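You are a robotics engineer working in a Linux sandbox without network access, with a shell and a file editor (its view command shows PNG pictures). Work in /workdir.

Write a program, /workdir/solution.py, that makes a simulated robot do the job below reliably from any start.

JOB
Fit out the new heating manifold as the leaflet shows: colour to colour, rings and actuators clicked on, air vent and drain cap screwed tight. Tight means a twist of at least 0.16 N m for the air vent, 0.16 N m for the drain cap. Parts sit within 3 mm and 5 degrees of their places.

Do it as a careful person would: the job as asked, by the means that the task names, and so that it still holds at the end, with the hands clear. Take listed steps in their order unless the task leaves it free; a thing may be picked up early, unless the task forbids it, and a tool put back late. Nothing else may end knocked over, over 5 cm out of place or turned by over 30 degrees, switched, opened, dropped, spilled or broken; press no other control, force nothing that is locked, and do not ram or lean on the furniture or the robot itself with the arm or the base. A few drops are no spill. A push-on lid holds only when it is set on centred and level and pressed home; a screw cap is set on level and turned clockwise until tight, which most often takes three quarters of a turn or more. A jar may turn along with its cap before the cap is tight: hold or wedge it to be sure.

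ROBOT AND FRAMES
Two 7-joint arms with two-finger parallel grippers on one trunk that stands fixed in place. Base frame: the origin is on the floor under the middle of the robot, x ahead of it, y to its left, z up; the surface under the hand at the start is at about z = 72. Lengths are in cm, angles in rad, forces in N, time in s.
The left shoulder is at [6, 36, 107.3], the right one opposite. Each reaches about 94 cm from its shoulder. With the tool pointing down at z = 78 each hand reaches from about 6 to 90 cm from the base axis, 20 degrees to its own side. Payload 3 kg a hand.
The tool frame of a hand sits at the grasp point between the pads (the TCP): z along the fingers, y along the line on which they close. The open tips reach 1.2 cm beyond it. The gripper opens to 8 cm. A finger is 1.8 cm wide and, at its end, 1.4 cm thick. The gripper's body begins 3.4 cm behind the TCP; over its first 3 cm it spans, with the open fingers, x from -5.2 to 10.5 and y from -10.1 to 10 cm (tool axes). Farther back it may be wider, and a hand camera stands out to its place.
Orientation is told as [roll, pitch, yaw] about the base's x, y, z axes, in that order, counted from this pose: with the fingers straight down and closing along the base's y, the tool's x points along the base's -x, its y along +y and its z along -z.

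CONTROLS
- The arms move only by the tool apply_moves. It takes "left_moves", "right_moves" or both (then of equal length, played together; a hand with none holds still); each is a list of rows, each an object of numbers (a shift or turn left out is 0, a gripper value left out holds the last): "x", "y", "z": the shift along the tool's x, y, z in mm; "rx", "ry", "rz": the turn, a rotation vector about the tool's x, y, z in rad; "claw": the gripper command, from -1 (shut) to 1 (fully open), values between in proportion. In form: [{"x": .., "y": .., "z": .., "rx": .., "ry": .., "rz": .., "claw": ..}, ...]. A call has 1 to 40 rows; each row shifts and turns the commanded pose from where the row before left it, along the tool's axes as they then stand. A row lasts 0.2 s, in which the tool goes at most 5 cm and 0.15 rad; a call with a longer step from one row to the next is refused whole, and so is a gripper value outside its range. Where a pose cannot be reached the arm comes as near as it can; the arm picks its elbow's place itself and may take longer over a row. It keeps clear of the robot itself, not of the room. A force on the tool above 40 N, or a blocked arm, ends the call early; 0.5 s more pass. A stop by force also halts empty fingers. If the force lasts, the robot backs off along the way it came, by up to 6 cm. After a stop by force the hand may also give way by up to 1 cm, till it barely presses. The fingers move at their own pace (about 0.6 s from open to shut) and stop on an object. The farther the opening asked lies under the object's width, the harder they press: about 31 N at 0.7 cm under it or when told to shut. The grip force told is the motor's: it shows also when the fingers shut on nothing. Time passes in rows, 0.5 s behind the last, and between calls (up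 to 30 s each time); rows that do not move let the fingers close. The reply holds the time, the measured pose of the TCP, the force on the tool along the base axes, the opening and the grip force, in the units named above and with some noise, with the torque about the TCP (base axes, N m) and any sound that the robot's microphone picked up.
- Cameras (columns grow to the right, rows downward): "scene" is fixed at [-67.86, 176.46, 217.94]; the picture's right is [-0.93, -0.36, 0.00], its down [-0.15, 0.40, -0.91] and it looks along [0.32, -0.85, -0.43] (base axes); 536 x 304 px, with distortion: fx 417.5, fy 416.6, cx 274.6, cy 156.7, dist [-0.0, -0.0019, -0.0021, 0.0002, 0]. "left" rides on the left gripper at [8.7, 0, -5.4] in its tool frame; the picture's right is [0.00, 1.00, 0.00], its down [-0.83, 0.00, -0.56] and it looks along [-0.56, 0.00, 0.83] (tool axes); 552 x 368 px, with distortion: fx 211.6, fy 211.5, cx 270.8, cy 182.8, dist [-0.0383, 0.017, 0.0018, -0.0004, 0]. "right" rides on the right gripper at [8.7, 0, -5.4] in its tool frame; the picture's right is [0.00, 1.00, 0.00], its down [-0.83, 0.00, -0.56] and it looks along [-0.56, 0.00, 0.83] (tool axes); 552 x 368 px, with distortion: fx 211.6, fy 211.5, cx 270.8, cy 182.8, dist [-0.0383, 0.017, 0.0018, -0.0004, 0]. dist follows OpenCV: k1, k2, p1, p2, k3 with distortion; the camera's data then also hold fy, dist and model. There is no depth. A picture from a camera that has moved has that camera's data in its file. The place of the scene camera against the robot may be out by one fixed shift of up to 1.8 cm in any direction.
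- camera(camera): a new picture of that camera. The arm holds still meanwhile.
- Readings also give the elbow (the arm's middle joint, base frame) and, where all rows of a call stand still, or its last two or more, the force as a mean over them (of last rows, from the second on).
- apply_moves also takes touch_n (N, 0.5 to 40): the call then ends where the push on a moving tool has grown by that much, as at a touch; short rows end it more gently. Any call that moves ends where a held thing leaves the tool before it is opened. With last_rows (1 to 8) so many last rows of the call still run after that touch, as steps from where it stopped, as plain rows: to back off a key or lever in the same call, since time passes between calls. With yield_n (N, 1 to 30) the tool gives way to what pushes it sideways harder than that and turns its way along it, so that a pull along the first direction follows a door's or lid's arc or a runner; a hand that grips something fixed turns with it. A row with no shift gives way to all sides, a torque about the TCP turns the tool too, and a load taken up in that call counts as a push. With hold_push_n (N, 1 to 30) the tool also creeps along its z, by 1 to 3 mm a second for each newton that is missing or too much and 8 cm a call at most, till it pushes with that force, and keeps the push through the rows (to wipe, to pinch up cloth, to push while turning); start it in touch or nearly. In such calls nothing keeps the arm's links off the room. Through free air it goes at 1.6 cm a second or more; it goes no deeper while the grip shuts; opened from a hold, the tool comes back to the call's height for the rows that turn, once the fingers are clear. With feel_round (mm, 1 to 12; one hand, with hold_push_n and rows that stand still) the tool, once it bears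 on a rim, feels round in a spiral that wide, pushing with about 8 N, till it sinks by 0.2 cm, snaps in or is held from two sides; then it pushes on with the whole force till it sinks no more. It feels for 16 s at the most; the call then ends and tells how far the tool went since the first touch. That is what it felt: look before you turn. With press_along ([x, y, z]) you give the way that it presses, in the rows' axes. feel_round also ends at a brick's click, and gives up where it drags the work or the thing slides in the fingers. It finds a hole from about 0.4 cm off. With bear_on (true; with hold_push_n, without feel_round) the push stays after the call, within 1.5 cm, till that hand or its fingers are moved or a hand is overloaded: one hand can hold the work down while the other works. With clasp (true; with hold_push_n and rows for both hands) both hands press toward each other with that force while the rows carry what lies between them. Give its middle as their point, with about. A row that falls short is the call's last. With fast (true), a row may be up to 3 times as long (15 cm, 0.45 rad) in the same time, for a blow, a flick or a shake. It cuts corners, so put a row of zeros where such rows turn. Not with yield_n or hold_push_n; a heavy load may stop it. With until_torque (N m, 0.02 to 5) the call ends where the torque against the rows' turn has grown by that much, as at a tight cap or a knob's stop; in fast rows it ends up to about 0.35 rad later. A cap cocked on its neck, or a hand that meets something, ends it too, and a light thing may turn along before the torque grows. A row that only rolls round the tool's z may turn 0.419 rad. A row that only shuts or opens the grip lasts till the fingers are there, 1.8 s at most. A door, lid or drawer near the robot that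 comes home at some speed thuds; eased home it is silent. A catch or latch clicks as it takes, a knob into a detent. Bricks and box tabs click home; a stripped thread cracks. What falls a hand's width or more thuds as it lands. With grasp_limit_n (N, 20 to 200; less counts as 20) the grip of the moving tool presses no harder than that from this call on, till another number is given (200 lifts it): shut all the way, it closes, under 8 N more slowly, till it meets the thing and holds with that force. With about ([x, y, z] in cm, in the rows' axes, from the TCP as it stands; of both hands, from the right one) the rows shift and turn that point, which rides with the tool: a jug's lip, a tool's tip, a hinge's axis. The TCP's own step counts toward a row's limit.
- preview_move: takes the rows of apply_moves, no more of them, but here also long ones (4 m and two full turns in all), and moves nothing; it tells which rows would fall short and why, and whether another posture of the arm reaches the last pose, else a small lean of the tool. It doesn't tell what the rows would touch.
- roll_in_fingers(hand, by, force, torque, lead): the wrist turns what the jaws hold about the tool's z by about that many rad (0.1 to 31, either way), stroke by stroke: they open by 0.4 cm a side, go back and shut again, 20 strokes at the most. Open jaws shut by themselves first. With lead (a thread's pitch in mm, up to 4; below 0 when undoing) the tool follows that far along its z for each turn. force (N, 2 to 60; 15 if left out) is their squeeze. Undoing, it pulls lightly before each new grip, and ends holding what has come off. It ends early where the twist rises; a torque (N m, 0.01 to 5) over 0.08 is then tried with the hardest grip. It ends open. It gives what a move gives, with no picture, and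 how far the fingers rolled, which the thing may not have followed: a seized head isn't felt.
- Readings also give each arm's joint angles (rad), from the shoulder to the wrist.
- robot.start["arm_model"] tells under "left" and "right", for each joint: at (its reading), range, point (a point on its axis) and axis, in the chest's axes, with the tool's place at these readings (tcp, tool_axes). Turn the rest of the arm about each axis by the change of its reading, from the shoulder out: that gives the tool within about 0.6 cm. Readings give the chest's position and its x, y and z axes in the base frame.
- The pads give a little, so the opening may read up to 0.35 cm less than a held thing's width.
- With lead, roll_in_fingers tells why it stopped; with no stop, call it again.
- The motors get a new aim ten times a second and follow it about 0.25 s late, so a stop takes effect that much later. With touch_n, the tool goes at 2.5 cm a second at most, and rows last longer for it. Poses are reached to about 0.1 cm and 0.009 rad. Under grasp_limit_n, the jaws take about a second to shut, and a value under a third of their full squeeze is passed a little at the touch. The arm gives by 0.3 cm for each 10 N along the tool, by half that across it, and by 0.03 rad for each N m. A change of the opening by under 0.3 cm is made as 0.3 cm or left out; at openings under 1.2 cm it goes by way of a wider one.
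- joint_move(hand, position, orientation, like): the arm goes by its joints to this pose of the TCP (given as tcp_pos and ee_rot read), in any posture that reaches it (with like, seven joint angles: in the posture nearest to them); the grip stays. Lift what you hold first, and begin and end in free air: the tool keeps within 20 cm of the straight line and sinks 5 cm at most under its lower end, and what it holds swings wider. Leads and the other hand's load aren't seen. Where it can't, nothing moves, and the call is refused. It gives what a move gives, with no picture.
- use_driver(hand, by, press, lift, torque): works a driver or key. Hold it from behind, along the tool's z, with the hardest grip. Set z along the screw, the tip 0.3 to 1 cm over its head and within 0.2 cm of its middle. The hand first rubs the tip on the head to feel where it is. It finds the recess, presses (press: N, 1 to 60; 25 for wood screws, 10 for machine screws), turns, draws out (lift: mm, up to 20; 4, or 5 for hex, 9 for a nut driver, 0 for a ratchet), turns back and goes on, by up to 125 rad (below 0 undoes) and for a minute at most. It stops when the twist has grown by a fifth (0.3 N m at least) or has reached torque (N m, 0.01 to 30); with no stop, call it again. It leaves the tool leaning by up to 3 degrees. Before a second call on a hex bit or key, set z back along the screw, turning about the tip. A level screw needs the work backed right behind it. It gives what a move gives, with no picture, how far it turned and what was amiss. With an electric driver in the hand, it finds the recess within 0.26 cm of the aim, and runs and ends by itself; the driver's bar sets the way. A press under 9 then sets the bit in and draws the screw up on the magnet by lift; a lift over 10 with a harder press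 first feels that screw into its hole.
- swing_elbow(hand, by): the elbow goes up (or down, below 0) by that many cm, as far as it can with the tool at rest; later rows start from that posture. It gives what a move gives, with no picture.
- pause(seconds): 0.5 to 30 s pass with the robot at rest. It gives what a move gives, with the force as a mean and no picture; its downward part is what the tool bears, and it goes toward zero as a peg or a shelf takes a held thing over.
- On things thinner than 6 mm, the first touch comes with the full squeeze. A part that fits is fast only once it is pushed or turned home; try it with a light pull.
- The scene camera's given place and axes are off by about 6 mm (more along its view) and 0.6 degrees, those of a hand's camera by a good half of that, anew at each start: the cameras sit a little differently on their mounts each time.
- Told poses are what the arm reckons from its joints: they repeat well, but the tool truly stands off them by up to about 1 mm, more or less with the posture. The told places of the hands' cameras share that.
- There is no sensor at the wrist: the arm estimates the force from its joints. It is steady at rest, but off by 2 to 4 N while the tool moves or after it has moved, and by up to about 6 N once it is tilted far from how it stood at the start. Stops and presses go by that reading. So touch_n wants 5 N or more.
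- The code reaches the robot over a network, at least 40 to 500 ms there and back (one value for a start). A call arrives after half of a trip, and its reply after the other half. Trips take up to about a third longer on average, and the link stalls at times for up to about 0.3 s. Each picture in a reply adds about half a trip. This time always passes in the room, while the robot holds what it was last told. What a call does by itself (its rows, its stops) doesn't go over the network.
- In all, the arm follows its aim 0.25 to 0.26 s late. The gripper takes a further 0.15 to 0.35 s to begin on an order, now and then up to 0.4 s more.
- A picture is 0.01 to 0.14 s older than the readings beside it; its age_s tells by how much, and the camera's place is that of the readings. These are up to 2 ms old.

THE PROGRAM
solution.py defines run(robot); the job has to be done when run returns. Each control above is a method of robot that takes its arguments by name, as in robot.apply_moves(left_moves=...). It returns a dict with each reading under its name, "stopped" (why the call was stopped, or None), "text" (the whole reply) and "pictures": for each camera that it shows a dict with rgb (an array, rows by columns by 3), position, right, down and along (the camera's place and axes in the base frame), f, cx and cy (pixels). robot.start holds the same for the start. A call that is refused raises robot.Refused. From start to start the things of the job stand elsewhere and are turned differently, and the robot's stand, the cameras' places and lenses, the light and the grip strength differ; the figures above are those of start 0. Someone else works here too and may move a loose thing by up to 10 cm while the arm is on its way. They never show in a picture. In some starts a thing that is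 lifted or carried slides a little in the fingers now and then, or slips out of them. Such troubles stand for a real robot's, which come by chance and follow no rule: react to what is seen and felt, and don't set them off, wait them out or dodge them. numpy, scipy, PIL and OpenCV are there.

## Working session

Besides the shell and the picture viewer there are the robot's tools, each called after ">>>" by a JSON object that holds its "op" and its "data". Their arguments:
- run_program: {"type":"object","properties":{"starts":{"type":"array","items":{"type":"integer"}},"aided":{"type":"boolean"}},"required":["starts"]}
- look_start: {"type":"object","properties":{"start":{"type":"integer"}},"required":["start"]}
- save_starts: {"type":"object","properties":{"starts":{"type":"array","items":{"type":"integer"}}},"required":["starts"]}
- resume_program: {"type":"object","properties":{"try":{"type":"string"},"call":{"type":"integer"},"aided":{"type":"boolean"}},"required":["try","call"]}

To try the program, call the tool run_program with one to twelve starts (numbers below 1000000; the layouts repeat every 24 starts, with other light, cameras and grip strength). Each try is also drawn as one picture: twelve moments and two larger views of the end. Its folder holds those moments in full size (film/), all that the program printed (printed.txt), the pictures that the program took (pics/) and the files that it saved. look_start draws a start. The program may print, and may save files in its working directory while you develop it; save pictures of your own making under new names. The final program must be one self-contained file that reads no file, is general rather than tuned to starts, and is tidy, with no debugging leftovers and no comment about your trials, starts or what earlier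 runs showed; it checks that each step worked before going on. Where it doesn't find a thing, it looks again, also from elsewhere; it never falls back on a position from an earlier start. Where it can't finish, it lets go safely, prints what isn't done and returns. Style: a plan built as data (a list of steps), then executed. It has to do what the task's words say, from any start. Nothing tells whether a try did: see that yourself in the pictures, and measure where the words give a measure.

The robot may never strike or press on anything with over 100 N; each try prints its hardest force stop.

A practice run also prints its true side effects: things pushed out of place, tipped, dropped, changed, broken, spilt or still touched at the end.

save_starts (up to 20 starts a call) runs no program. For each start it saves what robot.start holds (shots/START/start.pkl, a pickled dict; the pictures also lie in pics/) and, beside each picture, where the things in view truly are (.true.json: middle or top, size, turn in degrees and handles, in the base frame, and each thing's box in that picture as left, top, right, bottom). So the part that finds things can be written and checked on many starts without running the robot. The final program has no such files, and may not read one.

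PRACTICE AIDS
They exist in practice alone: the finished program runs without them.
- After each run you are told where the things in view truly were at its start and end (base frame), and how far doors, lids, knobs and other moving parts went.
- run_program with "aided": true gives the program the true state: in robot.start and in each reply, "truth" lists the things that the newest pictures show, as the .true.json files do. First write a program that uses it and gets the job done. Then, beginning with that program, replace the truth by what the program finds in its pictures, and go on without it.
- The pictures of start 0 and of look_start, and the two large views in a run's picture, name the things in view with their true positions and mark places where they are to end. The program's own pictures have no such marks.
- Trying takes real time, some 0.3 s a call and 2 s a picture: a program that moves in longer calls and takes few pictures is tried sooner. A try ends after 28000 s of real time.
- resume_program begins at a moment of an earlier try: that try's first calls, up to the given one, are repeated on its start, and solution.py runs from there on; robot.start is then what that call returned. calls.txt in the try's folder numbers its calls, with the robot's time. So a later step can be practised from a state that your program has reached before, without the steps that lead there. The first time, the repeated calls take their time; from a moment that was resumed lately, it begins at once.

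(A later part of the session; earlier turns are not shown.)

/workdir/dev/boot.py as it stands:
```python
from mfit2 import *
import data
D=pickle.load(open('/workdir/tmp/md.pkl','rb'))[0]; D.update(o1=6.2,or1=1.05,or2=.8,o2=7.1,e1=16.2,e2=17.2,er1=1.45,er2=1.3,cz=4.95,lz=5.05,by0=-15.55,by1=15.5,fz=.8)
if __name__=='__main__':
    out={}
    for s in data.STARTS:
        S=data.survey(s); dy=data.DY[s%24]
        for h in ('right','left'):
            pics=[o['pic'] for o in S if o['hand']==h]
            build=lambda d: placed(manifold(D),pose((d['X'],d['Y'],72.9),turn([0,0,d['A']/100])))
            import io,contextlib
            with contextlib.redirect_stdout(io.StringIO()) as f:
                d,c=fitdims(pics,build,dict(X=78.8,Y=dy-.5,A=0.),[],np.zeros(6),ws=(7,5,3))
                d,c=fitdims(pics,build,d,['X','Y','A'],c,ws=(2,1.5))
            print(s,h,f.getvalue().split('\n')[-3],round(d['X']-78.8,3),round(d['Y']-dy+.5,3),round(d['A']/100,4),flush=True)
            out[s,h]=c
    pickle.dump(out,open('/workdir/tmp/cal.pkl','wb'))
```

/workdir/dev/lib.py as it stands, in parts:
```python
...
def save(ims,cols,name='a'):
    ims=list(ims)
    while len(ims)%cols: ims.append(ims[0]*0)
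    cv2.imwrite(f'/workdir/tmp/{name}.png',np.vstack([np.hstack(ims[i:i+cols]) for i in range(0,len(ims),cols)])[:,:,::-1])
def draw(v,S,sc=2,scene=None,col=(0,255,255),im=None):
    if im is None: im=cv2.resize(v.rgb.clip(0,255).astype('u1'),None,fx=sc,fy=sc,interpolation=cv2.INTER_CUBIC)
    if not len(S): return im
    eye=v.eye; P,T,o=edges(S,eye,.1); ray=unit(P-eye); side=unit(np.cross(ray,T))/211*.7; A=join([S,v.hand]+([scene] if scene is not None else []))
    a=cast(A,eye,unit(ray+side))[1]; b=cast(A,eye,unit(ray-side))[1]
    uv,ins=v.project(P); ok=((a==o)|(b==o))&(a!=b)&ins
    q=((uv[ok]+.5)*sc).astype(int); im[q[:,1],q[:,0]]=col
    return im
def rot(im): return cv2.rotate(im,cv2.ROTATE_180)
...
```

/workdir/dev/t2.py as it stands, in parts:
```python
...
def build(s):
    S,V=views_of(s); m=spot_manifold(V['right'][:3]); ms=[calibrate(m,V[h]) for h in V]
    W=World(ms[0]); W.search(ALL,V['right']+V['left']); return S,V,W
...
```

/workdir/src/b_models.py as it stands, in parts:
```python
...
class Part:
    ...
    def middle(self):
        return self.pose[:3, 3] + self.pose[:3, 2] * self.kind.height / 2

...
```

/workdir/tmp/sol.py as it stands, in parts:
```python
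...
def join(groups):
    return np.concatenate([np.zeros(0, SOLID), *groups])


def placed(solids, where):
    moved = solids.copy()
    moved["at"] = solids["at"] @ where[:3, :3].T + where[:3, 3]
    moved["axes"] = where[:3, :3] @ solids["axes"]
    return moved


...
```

```bash
cd /workdir && cat src/c_vision.py src/d_world.py
```

```text
# ---------------------------------------------------------------- seeing

# Mean and spread of (warmth, tint, brightness) of each material, counted from the board's wood.
PALETTE = np.array([
    [(0.00, 0.00, -0.10), (0.045, 0.030, 0.30)],
    [(-0.22, -0.24, -0.40), (0.035, 0.030, 0.25)],
    [(0.47, -0.05, -0.20), (0.200, 0.055, 0.42)],
    [(-0.27, -0.07, 0.00), (0.070, 0.045, 0.33)],
    [(-0.20, -0.03, -1.15), (0.130, 0.065, 0.25)],
    [(-0.14, 0.78, -0.10), (0.160, 0.250, 0.38)],
    [(0.90, -0.38, 0.10), (0.280, 0.110, 0.30)],
    [(0.15, -0.80, -0.35), (0.170, 0.250, 0.38)],
    [(-0.80, -0.20, -0.30), (0.160, 0.130, 0.36)]], np.float32)


def tones(rgb):
    """Warmth, tint and brightness of each pixel; a camera's colour cast only shifts them."""
    log = np.log(rgb + 10)
    warmth = log[..., 1] - log[..., 2]
    return np.stack([warmth, log[..., 0] - log[..., 1] - 0.35 * warmth, log.max(-1)], -1)


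def densities(tone):
    """How well each material explains each tone; the last column stands for anything else."""
    mean, spread = PALETTE[:, 0], PALETTE[:, 1]
    misfit = 1 + (tone ** 2 @ (spread ** -2).T - 2 * tone @ (mean / spread ** 2).T + ((mean / spread) ** 2).sum(1)) / 5
    return np.concatenate([1 / (np.square(misfit * misfit) * spread.prod(1)), np.ones_like(tone[..., :1])], -1)


def wood_tone(pictures):
    """The tone of the board's wood in one camera: the shift that suits the palette best."""
    tone = np.concatenate([tones(picture["rgb"][4::9, 4::9].astype(np.float32)).reshape(-1, 3)
                           for picture in pictures])
    best, step = np.median(tone, 0), np.array([0.08, 0.06, 0.2])
    moves = np.stack(np.meshgrid(*[np.arange(-2, 3)] * 2, np.arange(-1, 2)), -1).reshape(-1, 3)
    for _ in range(4):
        best = max(best + moves * step, key=lambda shift: np.log(densities(tone - shift).sum(-1)).sum())
        step /= 2
    return best.astype(np.float32)


@dataclass
class Camera:
    mount: np.ndarray                                      # told pose in the tool frame
    fix: np.ndarray = field(default_factory=pose)          # true pose in the told one
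    wood: np.ndarray = None


def camera_pose(picture):
    return pose(picture["position"], np.transpose([picture["right"], picture["down"], picture["along"]]))


class View:
    """One picture of a hand camera, with the odds of each material at each pixel."""

    def __init__(self, picture, camera, opening):
        self.camera, self.told = camera, camera_pose(picture)
        self.tool = self.told @ np.linalg.inv(camera.mount)
        self.hand = placed(hand_solids(opening), self.tool)
        self.focal, self.centre = np.array([picture["f"], picture["fy"]]), np.array([picture["cx"], picture["cy"]])
        self.distortion = picture["dist"]
        self.rgb = cv2.GaussianBlur(picture["rgb"].astype(np.float32), (0, 0), 0.6)
        tone = tones(self.rgb) - camera.wood
        density = densities(tone)
        odds = density / density.sum(-1, keepdims=True)
        odds[..., BLACK] += odds[..., PALE] * np.clip(-3 * (tone[..., 2] + 0.2), 0, 0.8)    # black with a sheen
        odds[..., ANY] = 0
        self.odds = odds.astype(np.float16)

    @property
    def pose(self):
        return self.told @ self.camera.fix

    @property
    def eye(self):
        return self.pose[:3, 3]

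    def project(self, points):
        """Pixel of each point, and whether it lies in the picture."""
        local = (points - self.eye) @ self.pose[:3, :3]
        x, y = np.moveaxis(local[..., :2] / np.maximum(local[..., 2:], 0.01), -1, 0)
        k1, k2, p1, p2 = self.distortion[:4]
        r2 = x * x + y * y
        radial = 1 + k1 * r2 + k2 * r2 * r2
        pixel = np.stack([x * radial + 2 * p1 * x * y + p2 * (r2 + 2 * x * x),
                          y * radial + 2 * p2 * x * y + p1 * (r2 + 2 * y * y)], -1) * self.focal + self.centre
        size = np.array(self.rgb.shape[1::-1])
        return pixel, (local[..., 2] > 1) & (r2 < 3) & ((pixel > 2) & (pixel < size - 3)).all(-1)

    def shows(self, point, scene):
        ahead = point - self.eye
        return self.project(point)[1] and (cast(join([scene, self.hand]), self.eye, unit(ahead)[None])[0][0]
                                           > np.linalg.norm(ahead) - 0.3)

    def odds_at(self, pixel, colour=slice(None)):
        column, row = np.moveaxis(np.clip(np.rint(pixel), 0, np.array(self.rgb.shape[1::-1]) - 1).astype(int), -1, 0)
        return self.odds[row, column, colour].astype(np.float32)

    def evidence(self, part, scene):
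        """Area (cm2) that the part explains better than the scene alone does, and its area in view.

        Its colours spilling past its outline count against it."""
        ahead = part.middle - self.eye
        across = unit(np.cross(ahead, self.pose[:3, 0]))
        steps = np.linspace(-1, 1, 26) * (math.hypot(part.kind.radius, part.kind.height / 2) + 0.5)
        grid = (ahead + steps[:, None, None] * across + steps[:, None] * unit(np.cross(ahead, across))).reshape(-1, 3)
        rays, solids, scene = unit(grid), part.solids, join([scene, self.hand])
        distance, index = cast(solids, self.eye, rays)
        pixel, inside = self.project(self.eye + grid)
        keep = inside & cv2.dilate((index >= 0).reshape(26, 26).astype(np.uint8), np.ones((5, 5))).ravel().astype(bool)
        behind, other = cast(scene, self.eye, rays[keep])
        odds, index, row = self.odds_at(pixel[keep]), index[keep], np.arange(keep.sum())
        before = odds[row, scene["colour"][other]]
        known = (other >= 0) & (scene["colour"][other] != ANY)
        seen = (other >= 0) & (index >= 0) & (distance[keep] < behind + 0.2)
        gain = odds[row, solids["colour"][index]] - before
        spill = np.maximum(odds[:, list(part.kind.marks)].max(1) - before, 0)[known & (index < 0)]
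        return np.array([gain[seen].sum() - 0.5 * spill.sum(), seen.sum()]) * (steps[1] - steps[0]) ** 2

    def edge_offsets(self, solids, scene, reach):
        """Where the solids' visible colour edges lie in the picture, within reach pixels of the model's.

        Returns rows of (point, pixels per cm of its motion, offset in pixels, weight, outward sign)."""
        eye, everything = self.eye, join([solids, scene, self.hand])
        nearest = np.linalg.norm(solids["at"] - eye, axis=1).min()
        points, tangents, owners = edges(solids, eye, 2.5 * nearest / self.focal[0])
        rays = unit(points - eye)
        sides = unit(np.cross(rays, tangents))
        plus, minus = (cast(everything, eye, unit(rays + sign * sides / self.focal[0]))[1] for sign in (1, -1))
        colour = np.append(everything["colour"], ANY)
        pixel, inside = self.project(points)
        keep = (inside & ((plus == owners) | (minus == owners)) & (colour[plus] != colour[minus])
                & (np.maximum(plus, minus) < len(solids) + len(scene)))
        if not keep.any():
            return np.zeros((0, 9))
        points, sides, pixel, plus, minus, owners = (a[keep] for a in (points, sides, pixel, plus, minus, owners))
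        normal = unit(self.project(points + 0.01 * tangents[keep])[0] - pixel)[:, ::-1] * (1, -1)
        scale = ((self.project(points + 0.01 * sides)[0] - pixel) * normal).sum(1) / 0.01
        steps = np.arange(-reach - 2.5, reach + 2.6, 0.5)
        line = (pixel[:, None] + steps[:, None] * (normal * np.sign(scale)[:, None])[:, None]).astype(np.float32)
        lean = self.odds_at(line, colour[plus][:, None]) - self.odds_at(line, colour[minus][:, None])
        contrast = np.clip((lean[:, 8:] + lean[:, 6:-2] - lean[:, 2:-6] - lean[:, :-8]) / 2, 0, 1)
        shade = cv2.remap(self.rgb, line[..., 0], line[..., 1], cv2.INTER_CUBIC)
        slope = np.linalg.norm(shade[:, 5:-3] - shade[:, 3:-5], axis=2)
        steps, row = steps[4:-4], np.arange(len(points))
        best = np.argmax((contrast * slope * np.exp(-0.5 * (steps / reach) ** 2))[:, 1:-1], 1) + 1
        before, peak, after = (slope[row, best + i] for i in (-1, 0, 1))
        offset = steps[best] + np.clip(0.25 * (after - before) / np.maximum(2 * peak - before - after, 1e-3), -0.5, 0.5)
        return np.c_[points, sides * abs(scale)[:, None], offset, contrast[row, best], np.where(minus == owners, 1, -1)]


def motion_rows(found, pivot):
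    """Change of each edge offset with a shift and a turn about the pivot."""
    return np.c_[found[:, 3:6], np.cross(found[:, :3] - pivot, found[:, 3:6])]


def robust_step(rows, found, spread, drift, reach):
    """The step that best explains the edge offsets, held to a prior that lies drift behind."""
    rows, offset = np.c_[rows, found[:, 8]], found[:, 6]
    prior, drift = np.append(spread, 0.4) ** -2.0, np.append(drift, 0)
    step = np.zeros(rows.shape[1])
    for width in (reach, reach / 2, reach / 4):
        weight = 0.5 * found[:, 7] / (1 + ((offset - rows @ step) / width) ** 2) / max(1, width) ** 2
        step = np.linalg.solve(rows.T * weight @ rows + np.diag(prior), rows.T @ (weight * offset) - prior * drift)
    return step[:-1]


def nudged(where, step, pivot):
    return pose(pivot + step[:3], turn(step[3:])) @ pose(-pivot) @ where


def align(shape, where, views, scene, spread, reaches=(5, 3, 2, 2), axes=np.eye(3)):
    """Move a shape onto its edges in the views; spread tells how freely it shifts and turns about the axes."""
    middle, drift, basis = shape["at"].mean(0), np.zeros(6), np.kron(np.eye(2), axes)
    for reach in reaches:
        pivot = where[:3, :3] @ middle + where[:3, 3]
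        found = np.concatenate([view.edge_offsets(placed(shape, where), scene, reach) for view in views])
        step = robust_step(motion_rows(found, pivot) @ basis, found, spread, drift, reach)
        where, drift = nudged(where, basis @ step, pivot), drift + step
    return where


def spot_manifold(views):
    """The manifold's rough pose from its row of four coloured labels, or None."""
    x, y = np.arange(50, 105, 0.4), np.arange(-45, 45, 0.4)
    grid = np.stack(np.meshgrid(x, y, BOARD_TOP + 3.6, indexing="ij"), -1)[:, :, 0]
    odds = sum(view.odds_at(pixel) * inside[..., None] for view in views for pixel, inside in [view.project(grid)])
    odds = ndimage.uniform_filter(odds / len(views), (4, 8, 1))
    best = (0, None)
    for yaw in np.arange(-1.5, 1.5, 0.03):
        score = np.prod([ndimage.shift(odds[..., colour], np.array([math.sin(yaw), -math.cos(yaw)]) * along / 0.4,
                                       order=1) for along, colour in CIRCUITS.values()], 0)
        i, j = np.unravel_index(np.argmax(score), score.shape)
        if score[i, j] > max(best[0], 1e-4):
            best = score[i, j], pose((x[i], y[j], BOARD_TOP), turn(UP * yaw))
    return best[1]


def calibrate(manifold, views):
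    """Refine the manifold's pose together with the true mounting of the views' camera."""
    camera, drift = views[0].camera, np.zeros(12)
    spread = np.array([1, 1, 0.01, 2e-4, 2e-4, 0.1] + [0.4] * 3 + [0.006] * 3)
    for reach in (7, 6, 4, 3, 2, 2):
        solids, rest = placed(MANIFOLD, manifold), placed(KIT[len(MANIFOLD):], manifold)
        found = [view.edge_offsets(solids, rest, reach) for view in views]
        rows = [np.c_[motion_rows(f, manifold[:3, 3]), -motion_rows(f, view.eye) @ np.kron(np.eye(2), view.pose[:3, :3])]
                for f, view in zip(found, views)]
        step = robust_step(np.concatenate(rows), np.concatenate(found), spread, drift, reach)
        manifold, drift = nudged(manifold, step[:6], manifold[:3, 3]), drift + step
        camera.fix = camera.fix @ pose(step[6:9], turn(step[9:]))
    return manifold


class World:
    """What is known of the table: the manifold's pose and the parts that have been found."""

    def __init__(self, manifold):
        self.manifold, self.parts = manifold, []

    def scene(self, without=()):
        return join([placed(KIT, self.manifold)] + [part.solids for part in self.parts if part not in without])

    def point(self, x, y, z=0):
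        return self.manifold[:3, :3] @ (x, y, z) + self.manifold[:3, 3]

    def ground(self, points):
        """Height of the board, or of the table beside it, under the points."""
        local = (points - self.manifold[:3, 3]) @ self.manifold[:3, :3] - BOARD["at"][0]
        return self.manifold[2, 3] - BOARD_THICKNESS * (abs(local[..., :2]) > BOARD["half"][0, :2]).any(-1)

    def resting(self, kind, point, height, tilt, heading):
        """The pose in which a part rests on the ground, with its axis at that height over the point."""
        axes = turn(UP * heading) @ turn((0, tilt, 0))
        shape = kind.shape
        lowest = (shape["at"][:, 2] * math.cos(tilt) - shape["half"][:, 2] * abs(math.cos(tilt))
                  - shape["half"][:, 0] * math.sin(tilt)).min()
        foot = point - axes[:, 2] * height
        foot[2] = self.ground(foot + axes[:, 2] * kind.height / 2) - lowest
        return pose(foot, axes)

    def settle(self, part):
        """Take a part that was measured close to one of its resting poses as being in it."""
        axis = part.pose[:3, 2]
        for tilt in np.radians((0, 180) + part.kind.side_rests):
            rest = self.resting(part.kind, part.middle, part.kind.height / 2, tilt, math.atan2(axis[1], axis[0]))
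            if abs(part.tilt - tilt) < 0.12 and abs(Part(part.kind, rest).middle[2] - part.middle[2]) < 0.3:
                part.pose = rest

    def support(self, part, views, scene):
        """Mean area by which the views speak for the part, and its share of the area seen."""
        gain, area = np.transpose([view.evidence(part, scene) for view in views])
        if area.max() < 1.5:
            return 0, 0
        return (gain * area).sum() / area.sum(), gain.sum() / area.sum()

    def patches(self, views, colours):
        """Places above the table where the views agree on a colour that nothing known explains."""
        scene = self.scene()
        grid = np.stack(np.meshgrid(np.arange(-23.5, 24, 0.5), np.arange(-58, 59, 0.5), 0, indexing="ij"), -1)
        grid = grid @ self.manifold[:3, :3].T + self.manifold[:3, 3]
        grid[..., 2] = self.ground(grid)
        grid = grid + np.arange(0.5, 9, 0.8)[:, None] * UP
        votes, seen = np.zeros(grid.shape[:3] + (ANY + 1,), np.float32), np.full(grid.shape[:3], 0.5)
        for view in views:
            pixel, inside = view.project(grid)
            distance = np.linalg.norm(grid - view.eye, axis=-1)
            inside &= distance < 42
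            cell = np.rint(pixel[inside] / 2).astype(int) @ (1, 1000)
            _, first, back = np.unique(cell, return_index=True, return_inverse=True)
            known = join([scene, view.hand])
            depth, index = (a[back] for a in cast(known, view.eye, unit(grid[inside][first] - view.eye)))
            odds = view.odds_at(pixel[inside])
            odds[np.arange(len(odds)), known["colour"][index]] = 0
            clear = (distance[inside] < depth) & (index >= 0)
            votes[inside] += odds * clear[:, None]
            seen[inside] += clear
        for colour in colours:
            share = ndimage.gaussian_filter(votes[..., colour] / seen, (1.2, 1.2, 0.6), mode="constant")
            peaks = np.argwhere((share == ndimage.maximum_filter(share, (5, 5, 7))) & (share > 0.22))
            for peak in sorted(map(tuple, peaks), key=lambda peak: -share[peak])[:25]:
                yield colour, grid[peak]

    def guess(self, kind, colour, point, views, scene):
        """The best pose in which a part of that kind could make the colour patch at the point."""
        mark, guesses = kind.marks[colour], []
        for tilt in (0, 180) + kind.side_rests:
            poses = [self.resting(kind, point, mark, math.radians(tilt), heading)
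                     for heading in np.arange(0, 2 * np.pi, np.pi / 6 if tilt % 180 else 7)]
            if gap(placed(MANIFOLD, self.manifold), point) < kind.height:
                poses += [pose(point - where[:3, 2] * mark, where[:3, :3]) for where in poses]
            part = max((Part(kind, where) for where in poses), key=lambda part: self.support(part, views[:3], scene)[0])
            if self.support(part, views, scene)[1] > 0:
                for reaches, spread in (((7, 5), (0.6, 0.6, 0.1, 0.03, 0.03, 0.3)), ((3, 2), (0.3, 0.3, 0.2, 0.1, 0.1, 0.1))):
                    part.pose = align(kind.shape, part.pose, views, scene, spread, reaches)
                if gap(scene, part.middle) < math.hypot(kind.radius, kind.height / 2) + 0.3:
                    guesses.append((self.support(part, views, scene)[0] * (1.05 if tilt == 0 else 1), part))
        return max(guesses, key=lambda guess: guess[0], default=(0, None))[1]

    def search(self, wanted, views):
        """Find parts of the wanted kinds in the views and add them; the best supported go first."""
        wanted, scene, guesses, added = list(wanted), self.scene(), {}, []
        for colour, point in self.patches(views, sorted({colour for kind in wanted for colour in kind.marks})):
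            near = sorted((view for view in views if view.shows(point, scene)),
                          key=lambda view: np.linalg.norm(view.eye - point))[:5]
            for kind in dict.fromkeys(wanted):
                if colour in kind.marks and len(near) > 1:
                    guesses[self.guess(kind, colour, point, near, scene)] = near
        guesses.pop(None, None)
        while True:
            scene = self.scene()
            scores = {part: self.support(part, near, scene) for part, near in guesses.items()
                      if part.kind in wanted and gap(scene, part.middle) > 0.3}
            good = [part for part, (_, share) in scores.items() if share > 0.35]
            if not good:
                break
            added.append(max(good, key=lambda part: scores[part][0] * scores[part][1]))
            added[-1].score = scores[added[-1]]
            self.parts.append(added[-1])
            wanted.remove(added[-1].kind)
        for part in added:
            part.pose = align(part.kind.shape, part.pose, guesses[part], self.scene([part]), (0.3,) * 6, (3, 2, 2))
            part.raw = part.pose
            self.settle(part)
```

```bash
cd /workdir && cat dev/lib.py dev/t2.py dev/t2all.sh dev/data.py dev/base.py solution.py
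```

```text
import sys,glob,types,pickle,time
sys.path.insert(0,'/workdir/dev')
src=''.join(open(f).read() for f in sorted(glob.glob('/workdir/src/[a-z]_*.py')))
open('/workdir/tmp/sol.py','w').write(src)
sys.path.insert(0,'/workdir/tmp')
from sol import *
import data
MOUNT=pose((8.7,0,-5.4),np.stack([[0,1,0],[-0.829,0,-0.559],[-0.559,0,0.829]],1))
COL=np.array([(200,150,90),(90,130,110),(255,140,0),(230,230,230),(20,20,20),(255,0,0),(255,255,0),(0,200,0),(0,0,255),(255,0,255)])
def classim(v):
    o=v.odds.astype('f4'); o[...,ANY]=1-o.sum(-1); return cv2.rotate(np.clip(o@COL,0,255).astype('u1'),cv2.ROTATE_180)
def save(ims,cols,name='a'):
    ims=list(ims)
    while len(ims)%cols: ims.append(ims[0]*0)
    cv2.imwrite(f'/workdir/tmp/{name}.png',np.vstack([np.hstack(ims[i:i+cols]) for i in range(0,len(ims),cols)])[:,:,::-1])
def draw(v,S,sc=2,scene=None,col=(0,255,255),im=None):
    if im is None: im=cv2.resize(v.rgb.clip(0,255).astype('u1'),None,fx=sc,fy=sc,interpolation=cv2.INTER_CUBIC)
    if not len(S): return im
    eye=v.eye; P,T,o=edges(S,eye,.1); ray=unit(P-eye); side=unit(np.cross(ray,T))/211*.7; A=join([S,v.hand]+([scene] if scene is not None else []))
    a=cast(A,eye,unit(ray+side))[1]; b=cast(A,eye,unit(ray-side))[1]
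    uv,ins=v.project(P); ok=((a==o)|(b==o))&(a!=b)&ins
    q=((uv[ok]+.5)*sc).astype(int); im[q[:,1],q[:,0]]=col
    return im
def rot(im): return cv2.rotate(im,cv2.ROTATE_180)
def views_of(s):
    S=data.survey(s); V={}
    for h in ('right','left'):
        P=[o['pic'] for o in S if o['hand']==h]; cam=Camera(MOUNT); cam.wood=wood_tone(P[:3]); V[h]=[View(p,cam,8) for p in P]
    return S,V
from lib import *
from lab import truths
ALL=[CAP,VENT]+[METER]*4+[RING]*4+[INSERT]*4+list(ACTUATORS.values())+[RED_DIAL,BLUE_DIAL]
def build(s):
    S,V=views_of(s); m=spot_manifold(V['right'][:3]); ms=[calibrate(m,V[h]) for h in V]
    W=World(ms[0]); W.search(ALL,V['right']+V['left']); return S,V,W
def report(S,W,verbose=False):
    T=truths(S); errs=[]
    for t in T:
        c=[p for p in W.parts if p.kind.name==t['name']]
        if not c: print('   MISSING',t['name'],t['centre']); continue
        p=min(c,key=lambda p:np.linalg.norm(p.middle-t['centre'])); e=p.middle-t['centre']; r=Part(p.kind,p.raw); errs.append(np.linalg.norm(e[:2]))
        if verbose or np.linalg.norm(e)>.25 or abs(np.degrees(p.tilt)-t['tilt'])>3: print('  ',t['name'],t['centre'],t['tilt'],'err',e.round(2),'tilt %.0f raw %.0f dz %.2f'%(np.degrees(p.tilt),np.degrees(r.tilt),r.middle[2]-t['centre'][2]),np.round(p.score,2))
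    for p in W.parts:
        if not any(t['name']==p.kind.name and np.linalg.norm(p.middle-t['centre'])<1 for t in T): print('   (no truth)',p.kind.name,p.middle.round(1),'tilt %.0f'%np.degrees(p.tilt),np.round(p.score,2))
    print('   n',len(W.parts),'xy err med %.2f max %.2f'%(np.median(errs),max(errs)),'min share %.2f'%min(p.score[1] for p in W.parts))
if __name__=='__main__':
    ims=[]
    for s in map(int,sys.argv[1:]):
        t=time.time(); S,V,W=build(s); print(s,'%.0fs'%(time.time()-t)); report(S,W); sys.stdout.flush()
        pickle.dump((W.manifold,[(p.kind.name,p.pose) for p in W.parts],{h:V[h][0].camera for h in V}),open(f'/workdir/tmp/world{s}.pkl','wb'))
cd /workdir/dev; export OMP_NUM_THREADS=1
python3 t2.py 0 3 4 7 9 11 > ../tmp/o1 2>&1 & sleep 2; python3 t2.py 13 15 16 17 25 34 > ../tmp/o2 2>&1; wait; cat ../tmp/o1 ../tmp/o2
import pickle, glob, cv2, json
def survey(s):
    out=pickle.load(open(sorted(glob.glob(f'/workdir/runs/*_start{s}/survey.pkl'))[-1],'rb'))
    for o in out: o['pic']['rgb']=cv2.imdecode(o['pic']['rgb'],1)
    return out
STARTS=[0,25,2,3,4,5,6,7,8,9,34,11,12,13,14,15,16,17,18,19]
DY={0:-5,1:0,2:5,3:5,4:0,5:0,6:5,7:-5,8:-5,9:0,10:0,11:0,12:8,13:5,14:0,15:5,16:-5,17:5,18:0,19:-8}
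import math, pickle, json, time
import numpy as np, cv2
from scipy.spatial.transform import Rotation as Rot
R0 = np.diag([-1.0, 1.0, -1.0])
def rpy(r=0, p=0, y=0):
    return Rot.from_euler('xyz', [r, p, y]).as_matrix() @ R0
class Bot:
    def __init__(s, robot):
        s.r = robot; s.last = robot.start; s.n = 0
    def pose(s, h):
        return np.array(s.last[h + '_tcp_pos'], float), rpy(*s.last[h + '_ee_rot'])
    def rows(s, h, p, R, step=4.0, turn=0.14, frm=None):
        p0, Ra = frm or s.pose(h)
        p = np.array(p, float)
        rv = Rot.from_matrix(Ra.T @ R).as_rotvec()
        n = max(1, int(math.ceil(max(np.linalg.norm(p - p0) / step, np.linalg.norm(rv) / turn))))
        out = []; Rc = Ra
        for i in range(n):
            d = Rc.T @ (p - p0) / n * 10
            out.append(dict(x=d[0], y=d[1], z=d[2], rx=rv[0] / n, ry=rv[1] / n, rz=rv[2] / n))
            Rc = Rc @ Rot.from_rotvec(rv / n).as_matrix()
        return [{k: float(v) for k, v in r.items()} for r in out]
    def go(s, h, p, R, step=4.0, claw=None, **kw):
        rows = s.rows(h, p, R, step)
        if claw is not None: rows[0]['claw'] = claw
        for i in range(0, len(rows), 40):
            s.last = s.r.apply_moves(**{h + '_moves': rows[i:i + 40]}, **kw)
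        q, Q = s.pose(h)
        print('go', h, np.round(p, 2), '->', q, s.last[h + '_ee_rot'], s.last['stopped'], list(s.last.get('pictures', {})))
        return s.last
    def snap(s, h, name):
        r = s.r.camera(camera=h)
        pic = r['pictures'][h]
        pickle.dump(dict(pic=pic, truth=r.get('truth'), rd={k: v for k, v in r.items() if k not in ('pictures', 'truth')}), open(name + '.pkl', 'wb'))
        return r
    def grip(s, h, w, **kw):
        s.last = s.r.apply_moves(**{h + '_moves': [dict(claw=max(-1.0, w / 4 - 1))]}, **kw)
        print('grip', h, w, s.last[h + '_gripper_width'], s.last[h + '_finger_force'], s.last['t'])
    def say(s, h, tag=''):
        l = s.last
        print(tag, l['t'], l[h + '_tcp_pos'], l[h + '_ee_rot'], 'F', l[h + '_ft_force'], 'T', l[h + '_torque'], 'w', l[h + '_gripper_width'], l[h + '_finger_force'], '| stopped:', l['stopped'],
              {k: v for k, v in l.items() if not k.startswith(('left_', 'right_', 'chest', 'head', 'right joints', 'left joints')) and k not in ('t', 'text', 'truth', 'pictures', 'stopped')})
def look_pose(cam, target):
    cam=np.array(cam,float); a=np.array(target,float)-cam; a/=np.linalg.norm(a)
    r=np.cross([0,0,1.0],a); r/=np.linalg.norm(r)
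    d=np.cross(a,r)
    C=np.stack([r,d,a],1)
    Ct=np.stack([[0,1,0],[-0.829,0,-0.559],[-0.559,0,0.829]],1)
    R=C@Ct.T
    return cam-R@np.array([8.7,0,-5.4]),R
def _go(s, h, p, R, step=4.0, claw=None, quiet=True, **kw):
    rows = s.rows(h, p, R, step)
    if claw is not None: rows[0]['claw'] = claw
    for i in range(0, len(rows), 40):
        s.last = s.r.apply_moves(**{h + '_moves': rows[i:i + 40]}, **kw)
    if s.last['stopped'] or np.linalg.norm(s.pose(h)[0] - p) > 0.3 or not quiet: s.say(h, 'go ' + str(np.round(p, 2)))
def _fine(s, h, p, R, n=3):
    for i in range(n):
        s.go(h, p, R, step=1.5)
        e = s.pose(h)[0] - p; a = Rot.from_matrix(s.pose(h)[1] @ R.T).as_rotvec()
        if np.linalg.norm(e) < 0.04: break
    print('fine', i, np.round(e, 2), np.round(a, 3))
def _do(s, h, rows, tag='', **kw):
    s.last = s.r.apply_moves(**{h + '_moves': rows}, **kw); s.say(h, tag)
Bot.go = _go; Bot.fine = _fine; Bot.do = _do
def down(R): return [float(v) for v in R.T @ [0, 0, -1.0]]

def _say(s, h, tag=''):
    l = s.last
    ex = {k: v for k, v in l.items() if not k.startswith(('left_', 'right_', 'chest', 'head', 'right joints', 'left joints', 'stopped')) and k not in ('t', 'text', 'truth', 'pictures')}
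    st = (l['stopped'] or '').split(';')[0].replace('stopped in ', '').replace(' (right hand)', '').replace(' (left hand)', '')
    print(tag, l['t'], l[h + '_tcp_pos'], l[h + '_ee_rot'], 'F', l[h + '_ft_force'], 'T', l[h + '_torque'], 'w', l[h + '_gripper_width'], st, ex or '')
Bot.say = _say
def _grip(s, h, w, **kw):
    s.last = s.r.apply_moves(**{h + '_moves': [dict(claw=max(-1.0, w / 4 - 1))]}, **kw); s.say(h, 'grip%g' % w)
Bot.grip = _grip
def pick(b,h,p,R,w,**kw):
    b.go(h,[p[0],p[1],90],R,claw=w/4-1)
    b.go(h,[p[0],p[1],p[2]+1.5],R,step=3)
    b.fine(h,p,R)
    b.grip(h,0,**kw)
    b.go(h,[p[0],p[1],92],R,step=3)
def spin(R, a, n):
    v = R.T @ [0, 0, a / n]
    return [dict(rx=float(v[0]), ry=float(v[1]), rz=float(v[2]))] * n
import math, pickle, json, time
import numpy as np, cv2
from scipy.spatial.transform import Rotation as Rot
R0 = np.diag([-1.0, 1.0, -1.0])
def rpy(r=0, p=0, y=0):
    return Rot.from_euler('xyz', [r, p, y]).as_matrix() @ R0
class Bot:
    def __init__(s, robot):
        s.r = robot; s.last = robot.start; s.n = 0
    def pose(s, h):
        return np.array(s.last[h + '_tcp_pos'], float), rpy(*s.last[h + '_ee_rot'])
    def rows(s, h, p, R, step=4.0, turn=0.14, frm=None):
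        p0, Ra = frm or s.pose(h)
        p = np.array(p, float)
        rv = Rot.from_matrix(Ra.T @ R).as_rotvec()
        n = max(1, int(math.ceil(max(np.linalg.norm(p - p0) / step, np.linalg.norm(rv) / turn))))
        out = []; Rc = Ra
        for i in range(n):
            d = Rc.T @ (p - p0) / n * 10
            out.append(dict(x=d[0], y=d[1], z=d[2], rx=rv[0] / n, ry=rv[1] / n, rz=rv[2] / n))
            Rc = Rc @ Rot.from_rotvec(rv / n).as_matrix()
        return [{k: float(v) for k, v in r.items()} for r in out]
    def go(s, h, p, R, step=4.0, claw=None, **kw):
        rows = s.rows(h, p, R, step)
        if claw is not None: rows[0]['claw'] = claw
        for i in range(0, len(rows), 40):
            s.last = s.r.apply_moves(**{h + '_moves': rows[i:i + 40]}, **kw)
        q, Q = s.pose(h)
        print('go', h, np.round(p, 2), '->', q, s.last[h + '_ee_rot'], s.last['stopped'], list(s.last.get('pictures', {})))
        return s.last
    def snap(s, h, name):
        r = s.r.camera(camera=h)
        pic = r['pictures'][h]
        pickle.dump(dict(pic=pic, truth=r.get('truth'), rd={k: v for k, v in r.items() if k not in ('pictures', 'truth')}), open(name + '.pkl', 'wb'))
        return r
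    def grip(s, h, w, **kw):
        s.last = s.r.apply_moves(**{h + '_moves': [dict(claw=max(-1.0, w / 4 - 1))]}, **kw)
        print('grip', h, w, s.last[h + '_gripper_width'], s.last[h + '_finger_force'], s.last['t'])
    def say(s, h, tag=''):
        l = s.last
        print(tag, l['t'], l[h + '_tcp_pos'], l[h + '_ee_rot'], 'F', l[h + '_ft_force'], 'T', l[h + '_torque'], 'w', l[h + '_gripper_width'], l[h + '_finger_force'], '| stopped:', l['stopped'],
              {k: v for k, v in l.items() if not k.startswith(('left_', 'right_', 'chest', 'head', 'right joints', 'left joints')) and k not in ('t', 'text', 'truth', 'pictures', 'stopped')})
def look_pose(cam, target):
    cam=np.array(cam,float); a=np.array(target,float)-cam; a/=np.linalg.norm(a)
    r=np.cross([0,0,1.0],a); r/=np.linalg.norm(r)
    d=np.cross(a,r)
    C=np.stack([r,d,a],1)
    Ct=np.stack([[0,1,0],[-0.829,0,-0.559],[-0.559,0,0.829]],1)
    R=C@Ct.T
    return cam-R@np.array([8.7,0,-5.4]),R
def _go(s, h, p, R, step=4.0, claw=None, quiet=True, **kw):
    rows = s.rows(h, p, R, step)
    if claw is not None: rows[0]['claw'] = claw
    for i in range(0, len(rows), 40):
        s.last = s.r.apply_moves(**{h + '_moves': rows[i:i + 40]}, **kw)
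    if s.last['stopped'] or np.linalg.norm(s.pose(h)[0] - p) > 0.3 or not quiet: s.say(h, 'go ' + str(np.round(p, 2)))
def _fine(s, h, p, R, n=3):
    for i in range(n):
        s.go(h, p, R, step=1.5)
        e = s.pose(h)[0] - p; a = Rot.from_matrix(s.pose(h)[1] @ R.T).as_rotvec()
        if np.linalg.norm(e) < 0.04: break
    print('fine', i, np.round(e, 2), np.round(a, 3))
def _do(s, h, rows, tag='', **kw):
    s.last = s.r.apply_moves(**{h + '_moves': rows}, **kw); s.say(h, tag)
Bot.go = _go; Bot.fine = _fine; Bot.do = _do
def down(R): return [float(v) for v in R.T @ [0, 0, -1.0]]

def _say(s, h, tag=''):
    l = s.last
    ex = {k: v for k, v in l.items() if not k.startswith(('left_', 'right_', 'chest', 'head', 'right joints', 'left joints', 'stopped')) and k not in ('t', 'text', 'truth', 'pictures')}
    st = (l['stopped'] or '').split(';')[0].replace('stopped in ', '').replace(' (right hand)', '').replace(' (left hand)', '')
    print(tag, l['t'], l[h + '_tcp_pos'], l[h + '_ee_rot'], 'F', l[h + '_ft_force'], 'T', l[h + '_torque'], 'w', l[h + '_gripper_width'], st, ex or '')
Bot.say = _say
def _grip(s, h, w, **kw):
    s.last = s.r.apply_moves(**{h + '_moves': [dict(claw=max(-1.0, w / 4 - 1))]}, **kw); s.say(h, 'grip%g' % w)
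Bot.grip = _grip
def pick(b,h,p,R,w,**kw):
    b.go(h,[p[0],p[1],90],R,claw=w/4-1)
    b.go(h,[p[0],p[1],p[2]+1.5],R,step=3)
    b.fine(h,p,R)
    b.grip(h,0,**kw)
    b.go(h,[p[0],p[1],92],R,step=3)
def spin(R, a, n):
    v = R.T @ [0, 0, a / n]
    return [dict(rx=float(v[0]), ry=float(v[1]), rz=float(v[2]))] * n
def run(robot):
    b = Bot(robot); out=[]
    for h,sg in (('right',-1),('left',1)):
        if h=='right': b.go('left',[45,45,105],rpy(0,0,0))
        else: b.go('right',[45,-45,105],rpy(0,0,0))
        for x,y,z,yaw,pit in [(66,6,92,0,0),(72,14,90,-0.9,-0.25),(72,8,90,0.9,0.2),(64,30,92,0,0),(80,28,92,0,0.15),(72,40,92,-1.3,0.1),(74,42,92,0.7,0)]:
            b.go(h,[x,sg*y,z],rpy(0,pit,sg*yaw))
            r=robot.camera(camera=h)
            out.append(dict(hand=h,pic=r['pictures'][h],truth=r.get('truth'),rd={k:v for k,v in b.last.items() if k not in ('pictures','truth','text')}))
    for o in out: o['pic']['rgb']=cv2.imencode('.png',o['pic']['rgb'])[1]
    pickle.dump(out,open('survey.pkl','wb'))
```

```bash
cd /workdir/dev; export OMP_NUM_THREADS=1; sed -i 's/12:8,/12:10,/; s/19:-8/19:-5/' data.py
python3 t2.py 2 5 6 8 > ../tmp/o1 2>&1 & sleep 2; python3 t2.py 12 14 18 19 > ../tmp/o2 2>&1; wait; cat ../tmp/o1 ../tmp/o2; cat lab.py
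```

```text
2 27s
   (no truth) air vent [ 78.2 -24.8  75.4] tilt 0 [9.33 0.83]
   (no truth) drain cap [ 71.4 -24.8  73.8] tilt 0 [4.83 0.69]
   n 20 xy err med 0.06 max 0.13 min share 0.45
5 26s
   (no truth) air vent [ 78.2 -29.9  75.4] tilt 0 [9.27 0.82]
   (no truth) locking ring [83.6 31.3 73.7] tilt 0 [6.33 0.81]
   (no truth) drain cap [ 73.  -28.1  73.8] tilt 0 [5.33 0.75]
   n 20 xy err med 0.09 max 0.15 min share 0.57
6 28s
   (no truth) air vent [ 74.2 -24.   74.4] tilt 100 [7.89 0.66]
   (no truth) drain cap [ 68.4 -26.   73.8] tilt 0 [4.92 0.67]
   n 20 xy err med 0.05 max 0.10 min share 0.50
8 29s
   (no truth) air vent [ 81.6 -36.   74.4] tilt 90 [8.37 0.66]
   (no truth) locking ring [88.5 19.2 73.7] tilt 0 [6.14 0.82]
   (no truth) drain cap [ 72.7 -35.9  73.8] tilt 0 [4.78 0.66]
   n 20 xy err med 0.06 max 0.11 min share 0.50
12 30s
   (no truth) air vent [ 79.3 -17.7  74.4] tilt 90 [9.84 0.78]
   (no truth) drain cap [ 68.1 -18.4  73.8] tilt 0 [4.72 0.64]
   n 20 xy err med 0.11 max 0.19 min share 0.44
14 27s
   (no truth) blue actuator [ 79.1 -44.3  73.9] tilt 90 [17.69  0.89]
   (no truth) air vent [ 78.2 -29.8  75.4] tilt 0 [9.26 0.82]
   (no truth) locking ring [85.  29.8 73.7] tilt 0 [6.44 0.82]
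   (no truth) drain cap [ 75.5 -23.5  73.8] tilt 0 [4.96 0.7 ]
   n 20 xy err med 0.06 max 0.13 min share 0.49
18 27s
   valve insert [87.3, 23.8, 74.4] 0 err [-8.71  6.33  0.05] tilt 0 raw 2 dz -0.07 [3.21 0.59]
   (no truth) locking ring [88.  31.7 73.7] tilt 0 [6.22 0.8 ]
   (no truth) drain cap [ 67.4 -30.1  73.8] tilt 0 [3.54 0.52]
   (no truth) valve insert [ 81.9 -29.5  74. ] tilt 80 [3.02 0.53]
   n 19 xy err med 0.06 max 10.76 min share 0.52
19 29s
   (no truth) blue actuator [ 71.9 -43.7  74.8] tilt 90 [17.64  0.84]
   (no truth) air vent [ 83.2 -32.5  74.4] tilt 90 [10.38  0.83]
   (no truth) locking ring [83.8 20.6 73.7] tilt 0 [6.2  0.78]
   (no truth) drain cap [ 77.7 -32.8  73.8] tilt 0 [4.94 0.66]
   n 20 xy err med 0.05 max 0.15 min share 0.48
from boot import *
SH={'valve insert':stack((.8,0,.55,BRASS),(.8,.55,.8,BLACK),(.8,.8,1.6,BRASS),(1.08,1.6,2.7,BRASS),(.2,2.7,3.1,PALE)),
'locking ring':stack((1.45,0,1.6,RED),(.72,1.6,1.61,ANY)),
'flow meter':stack((.7,0,.5,BRASS),(.7,.5,.75,BLACK),(.7,.75,1.6,BRASS),(1.03,1.6,2.4,BLACK),(.62,2.4,4.4,PALE),(.62,4.4,4.65,RED),(.62,4.65,5.7,PALE))}
for n,c in (('red',RED),('yellow',YELLOW),('green',GREEN),('blue',BLUE)):
    SH[n+' actuator']=stack((1.88,0,2.7,PALE),(1.88,2.7,5.0,c),(.75,5.0,5.2,PALE))
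    SH[n+' thermometer']=stack((.4,0,1.6,PALE),(1.8,1.6,2.75,c),(1.5,2.75,2.8,PALE))
SH['drain cap']=stack((1.35,0,1.8,BLACK)); SH['air vent']=stack((1,0,1.4,BRASS),(1.47,1.4,4.3,BRASS),(.4,4.3,5.1,BLACK))
def truths(S):
    T={}
    for o in S:
        for t in o['truth']:
            if not any(k['name']==t['name'] and np.linalg.norm(np.subtract(k['centre'],t['centre']))<1 for k in T.values()): T[len(T)]=t
    return list(T.values())
if __name__=='__main__':
    cal=pickle.load(open('/workdir/tmp/cal.pkl','rb')); out=[]
    V,U=np.mgrid[0:368,0:552]
    for s in data.STARTS:
        S=data.survey(s); dy=data.DY[s%24]; T=truths(S)
        W=[placed(manifold(D),pose((78.8,dy-.5,72.9))),box((60.3,89.3),(dy-39.5,dy+39.5),(72,72.9),WOOD),box((56,90),(-50,55),(70,72),TABLE),box((90,100),(22+dy,50),(70,72),TABLE)]
        for t in T:
            c=np.array(t['centre'])
            if t['tilt']<3: W.append(placed(SH[t['name']],pose((c[0],c[1],t['foot_top_z'][0]))))
            else: W.append(stack((3.2,-2,2,ANY),at=c))
        nm=len(W[0]); W=join(W)
        for i,o in enumerate(S):
            if (s,o['hand'])==(9,'right'): continue
            p=calib(o['pic'],cal[s,o['hand']])
            K=np.array([[p['f'],0,p['cx']],[0,p['fy'],p['cy']],[0,0,1]])
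            xy=cv2.undistortPoints(np.c_[U.ravel(),V.ravel()].astype('f4')[:,None],K,p['dist'])[:,0]
            rays=unit(xy[:,:1]*p['right']+xy[:,1:]*p['down']+p['along'])
            dist,idx=zip(*[cast(W,p['position'],r) for r in np.array_split(rays,8)]); idx=np.concatenate(idx).reshape(368,552); dist=np.concatenate(dist).reshape(368,552)
            lab=np.r_[W['colour'],ANY][idx]; lab[dist>45]=ANY
            lab[(V>335)|((V>235)&(abs(U-p['cx'])>75)&(abs(U-p['cx'])<200))]=ANY
            out.append(dict(s=s,i=i,hand=o['hand'],rgb=p['rgb'],lab=lab.astype('u1'),man=(idx>=0)&(idx<nm)))
        print(s,flush=True)
    pickle.dump(out,open('/workdir/tmp/lab.pkl','wb'))
```

View /workdir/start0/pics/000_scene.png

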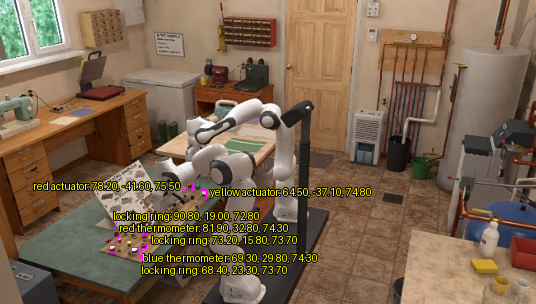

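```bash
cd /workdir/dev; export OMP_NUM_THREADS=1; cat > t3.py <<'E'
from t2 import *
s=int(sys.argv[1]); S,V,W=build(s)
for p in W.parts: print(p.kind.name,p.middle.round(1),'%.0f'%np.degrees(p.tilt),np.round(p.score,2))
ims=[rot(draw(v,join([p.solids for p in W.parts]),sc=1,scene=placed(KIT,W.manifold))) for v in V['right'][3:]+V['left'][3:5]]
save(ims,2)
E
python3 t3.py 18
```

```text
yellow actuator [63.  -3.3 74.8] 90 [16.67  0.82]
red actuator [ 77.4 -32.7  74.8] 90 [16.    0.78]
blue actuator [ 71.4 -36.6  75.5] 0 [14.27  0.8 ]
green actuator [ 84.  -35.6  74.8] 90 [12.91  0.65]
red thermometer [77.7 45.1 73.4] 0 [8.84 0.81]
blue thermometer [62.  38.4 74.3] 0 [7.73 0.78]
locking ring [88.  31.7 73.7] 0 [6.22 0.8 ]
locking ring [64.6 29.7 73.7] 0 [6.13 0.81]
locking ring [72.1 31.2 73.7] 0 [6.   0.78]
locking ring [80.9 23.1 73.7] 0 [5.62 0.73]
flow meter [ 76.7 -22.   75.8] 0 [4.06 0.65]
flow meter [ 82.9 -23.7  75.8] 0 [4.06 0.6 ]
valve insert [75.7 23.1 74.5] 0 [3.27 0.64]
flow meter [ 71.4 -23.   75.8] 0 [3.3  0.62]
valve insert [78.6 30.1 74.5] 0 [3.21 0.59]
drain cap [ 67.4 -30.1  73.8] 0 [3.54 0.52]
valve insert [ 81.9 -29.5  74. ] 80 [3.02 0.53]
valve insert [71.4 22.9 74.5] 0 [2.82 0.56]
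flow meter [63.9  2.8 75.8] 0 [2.71 0.54]
```

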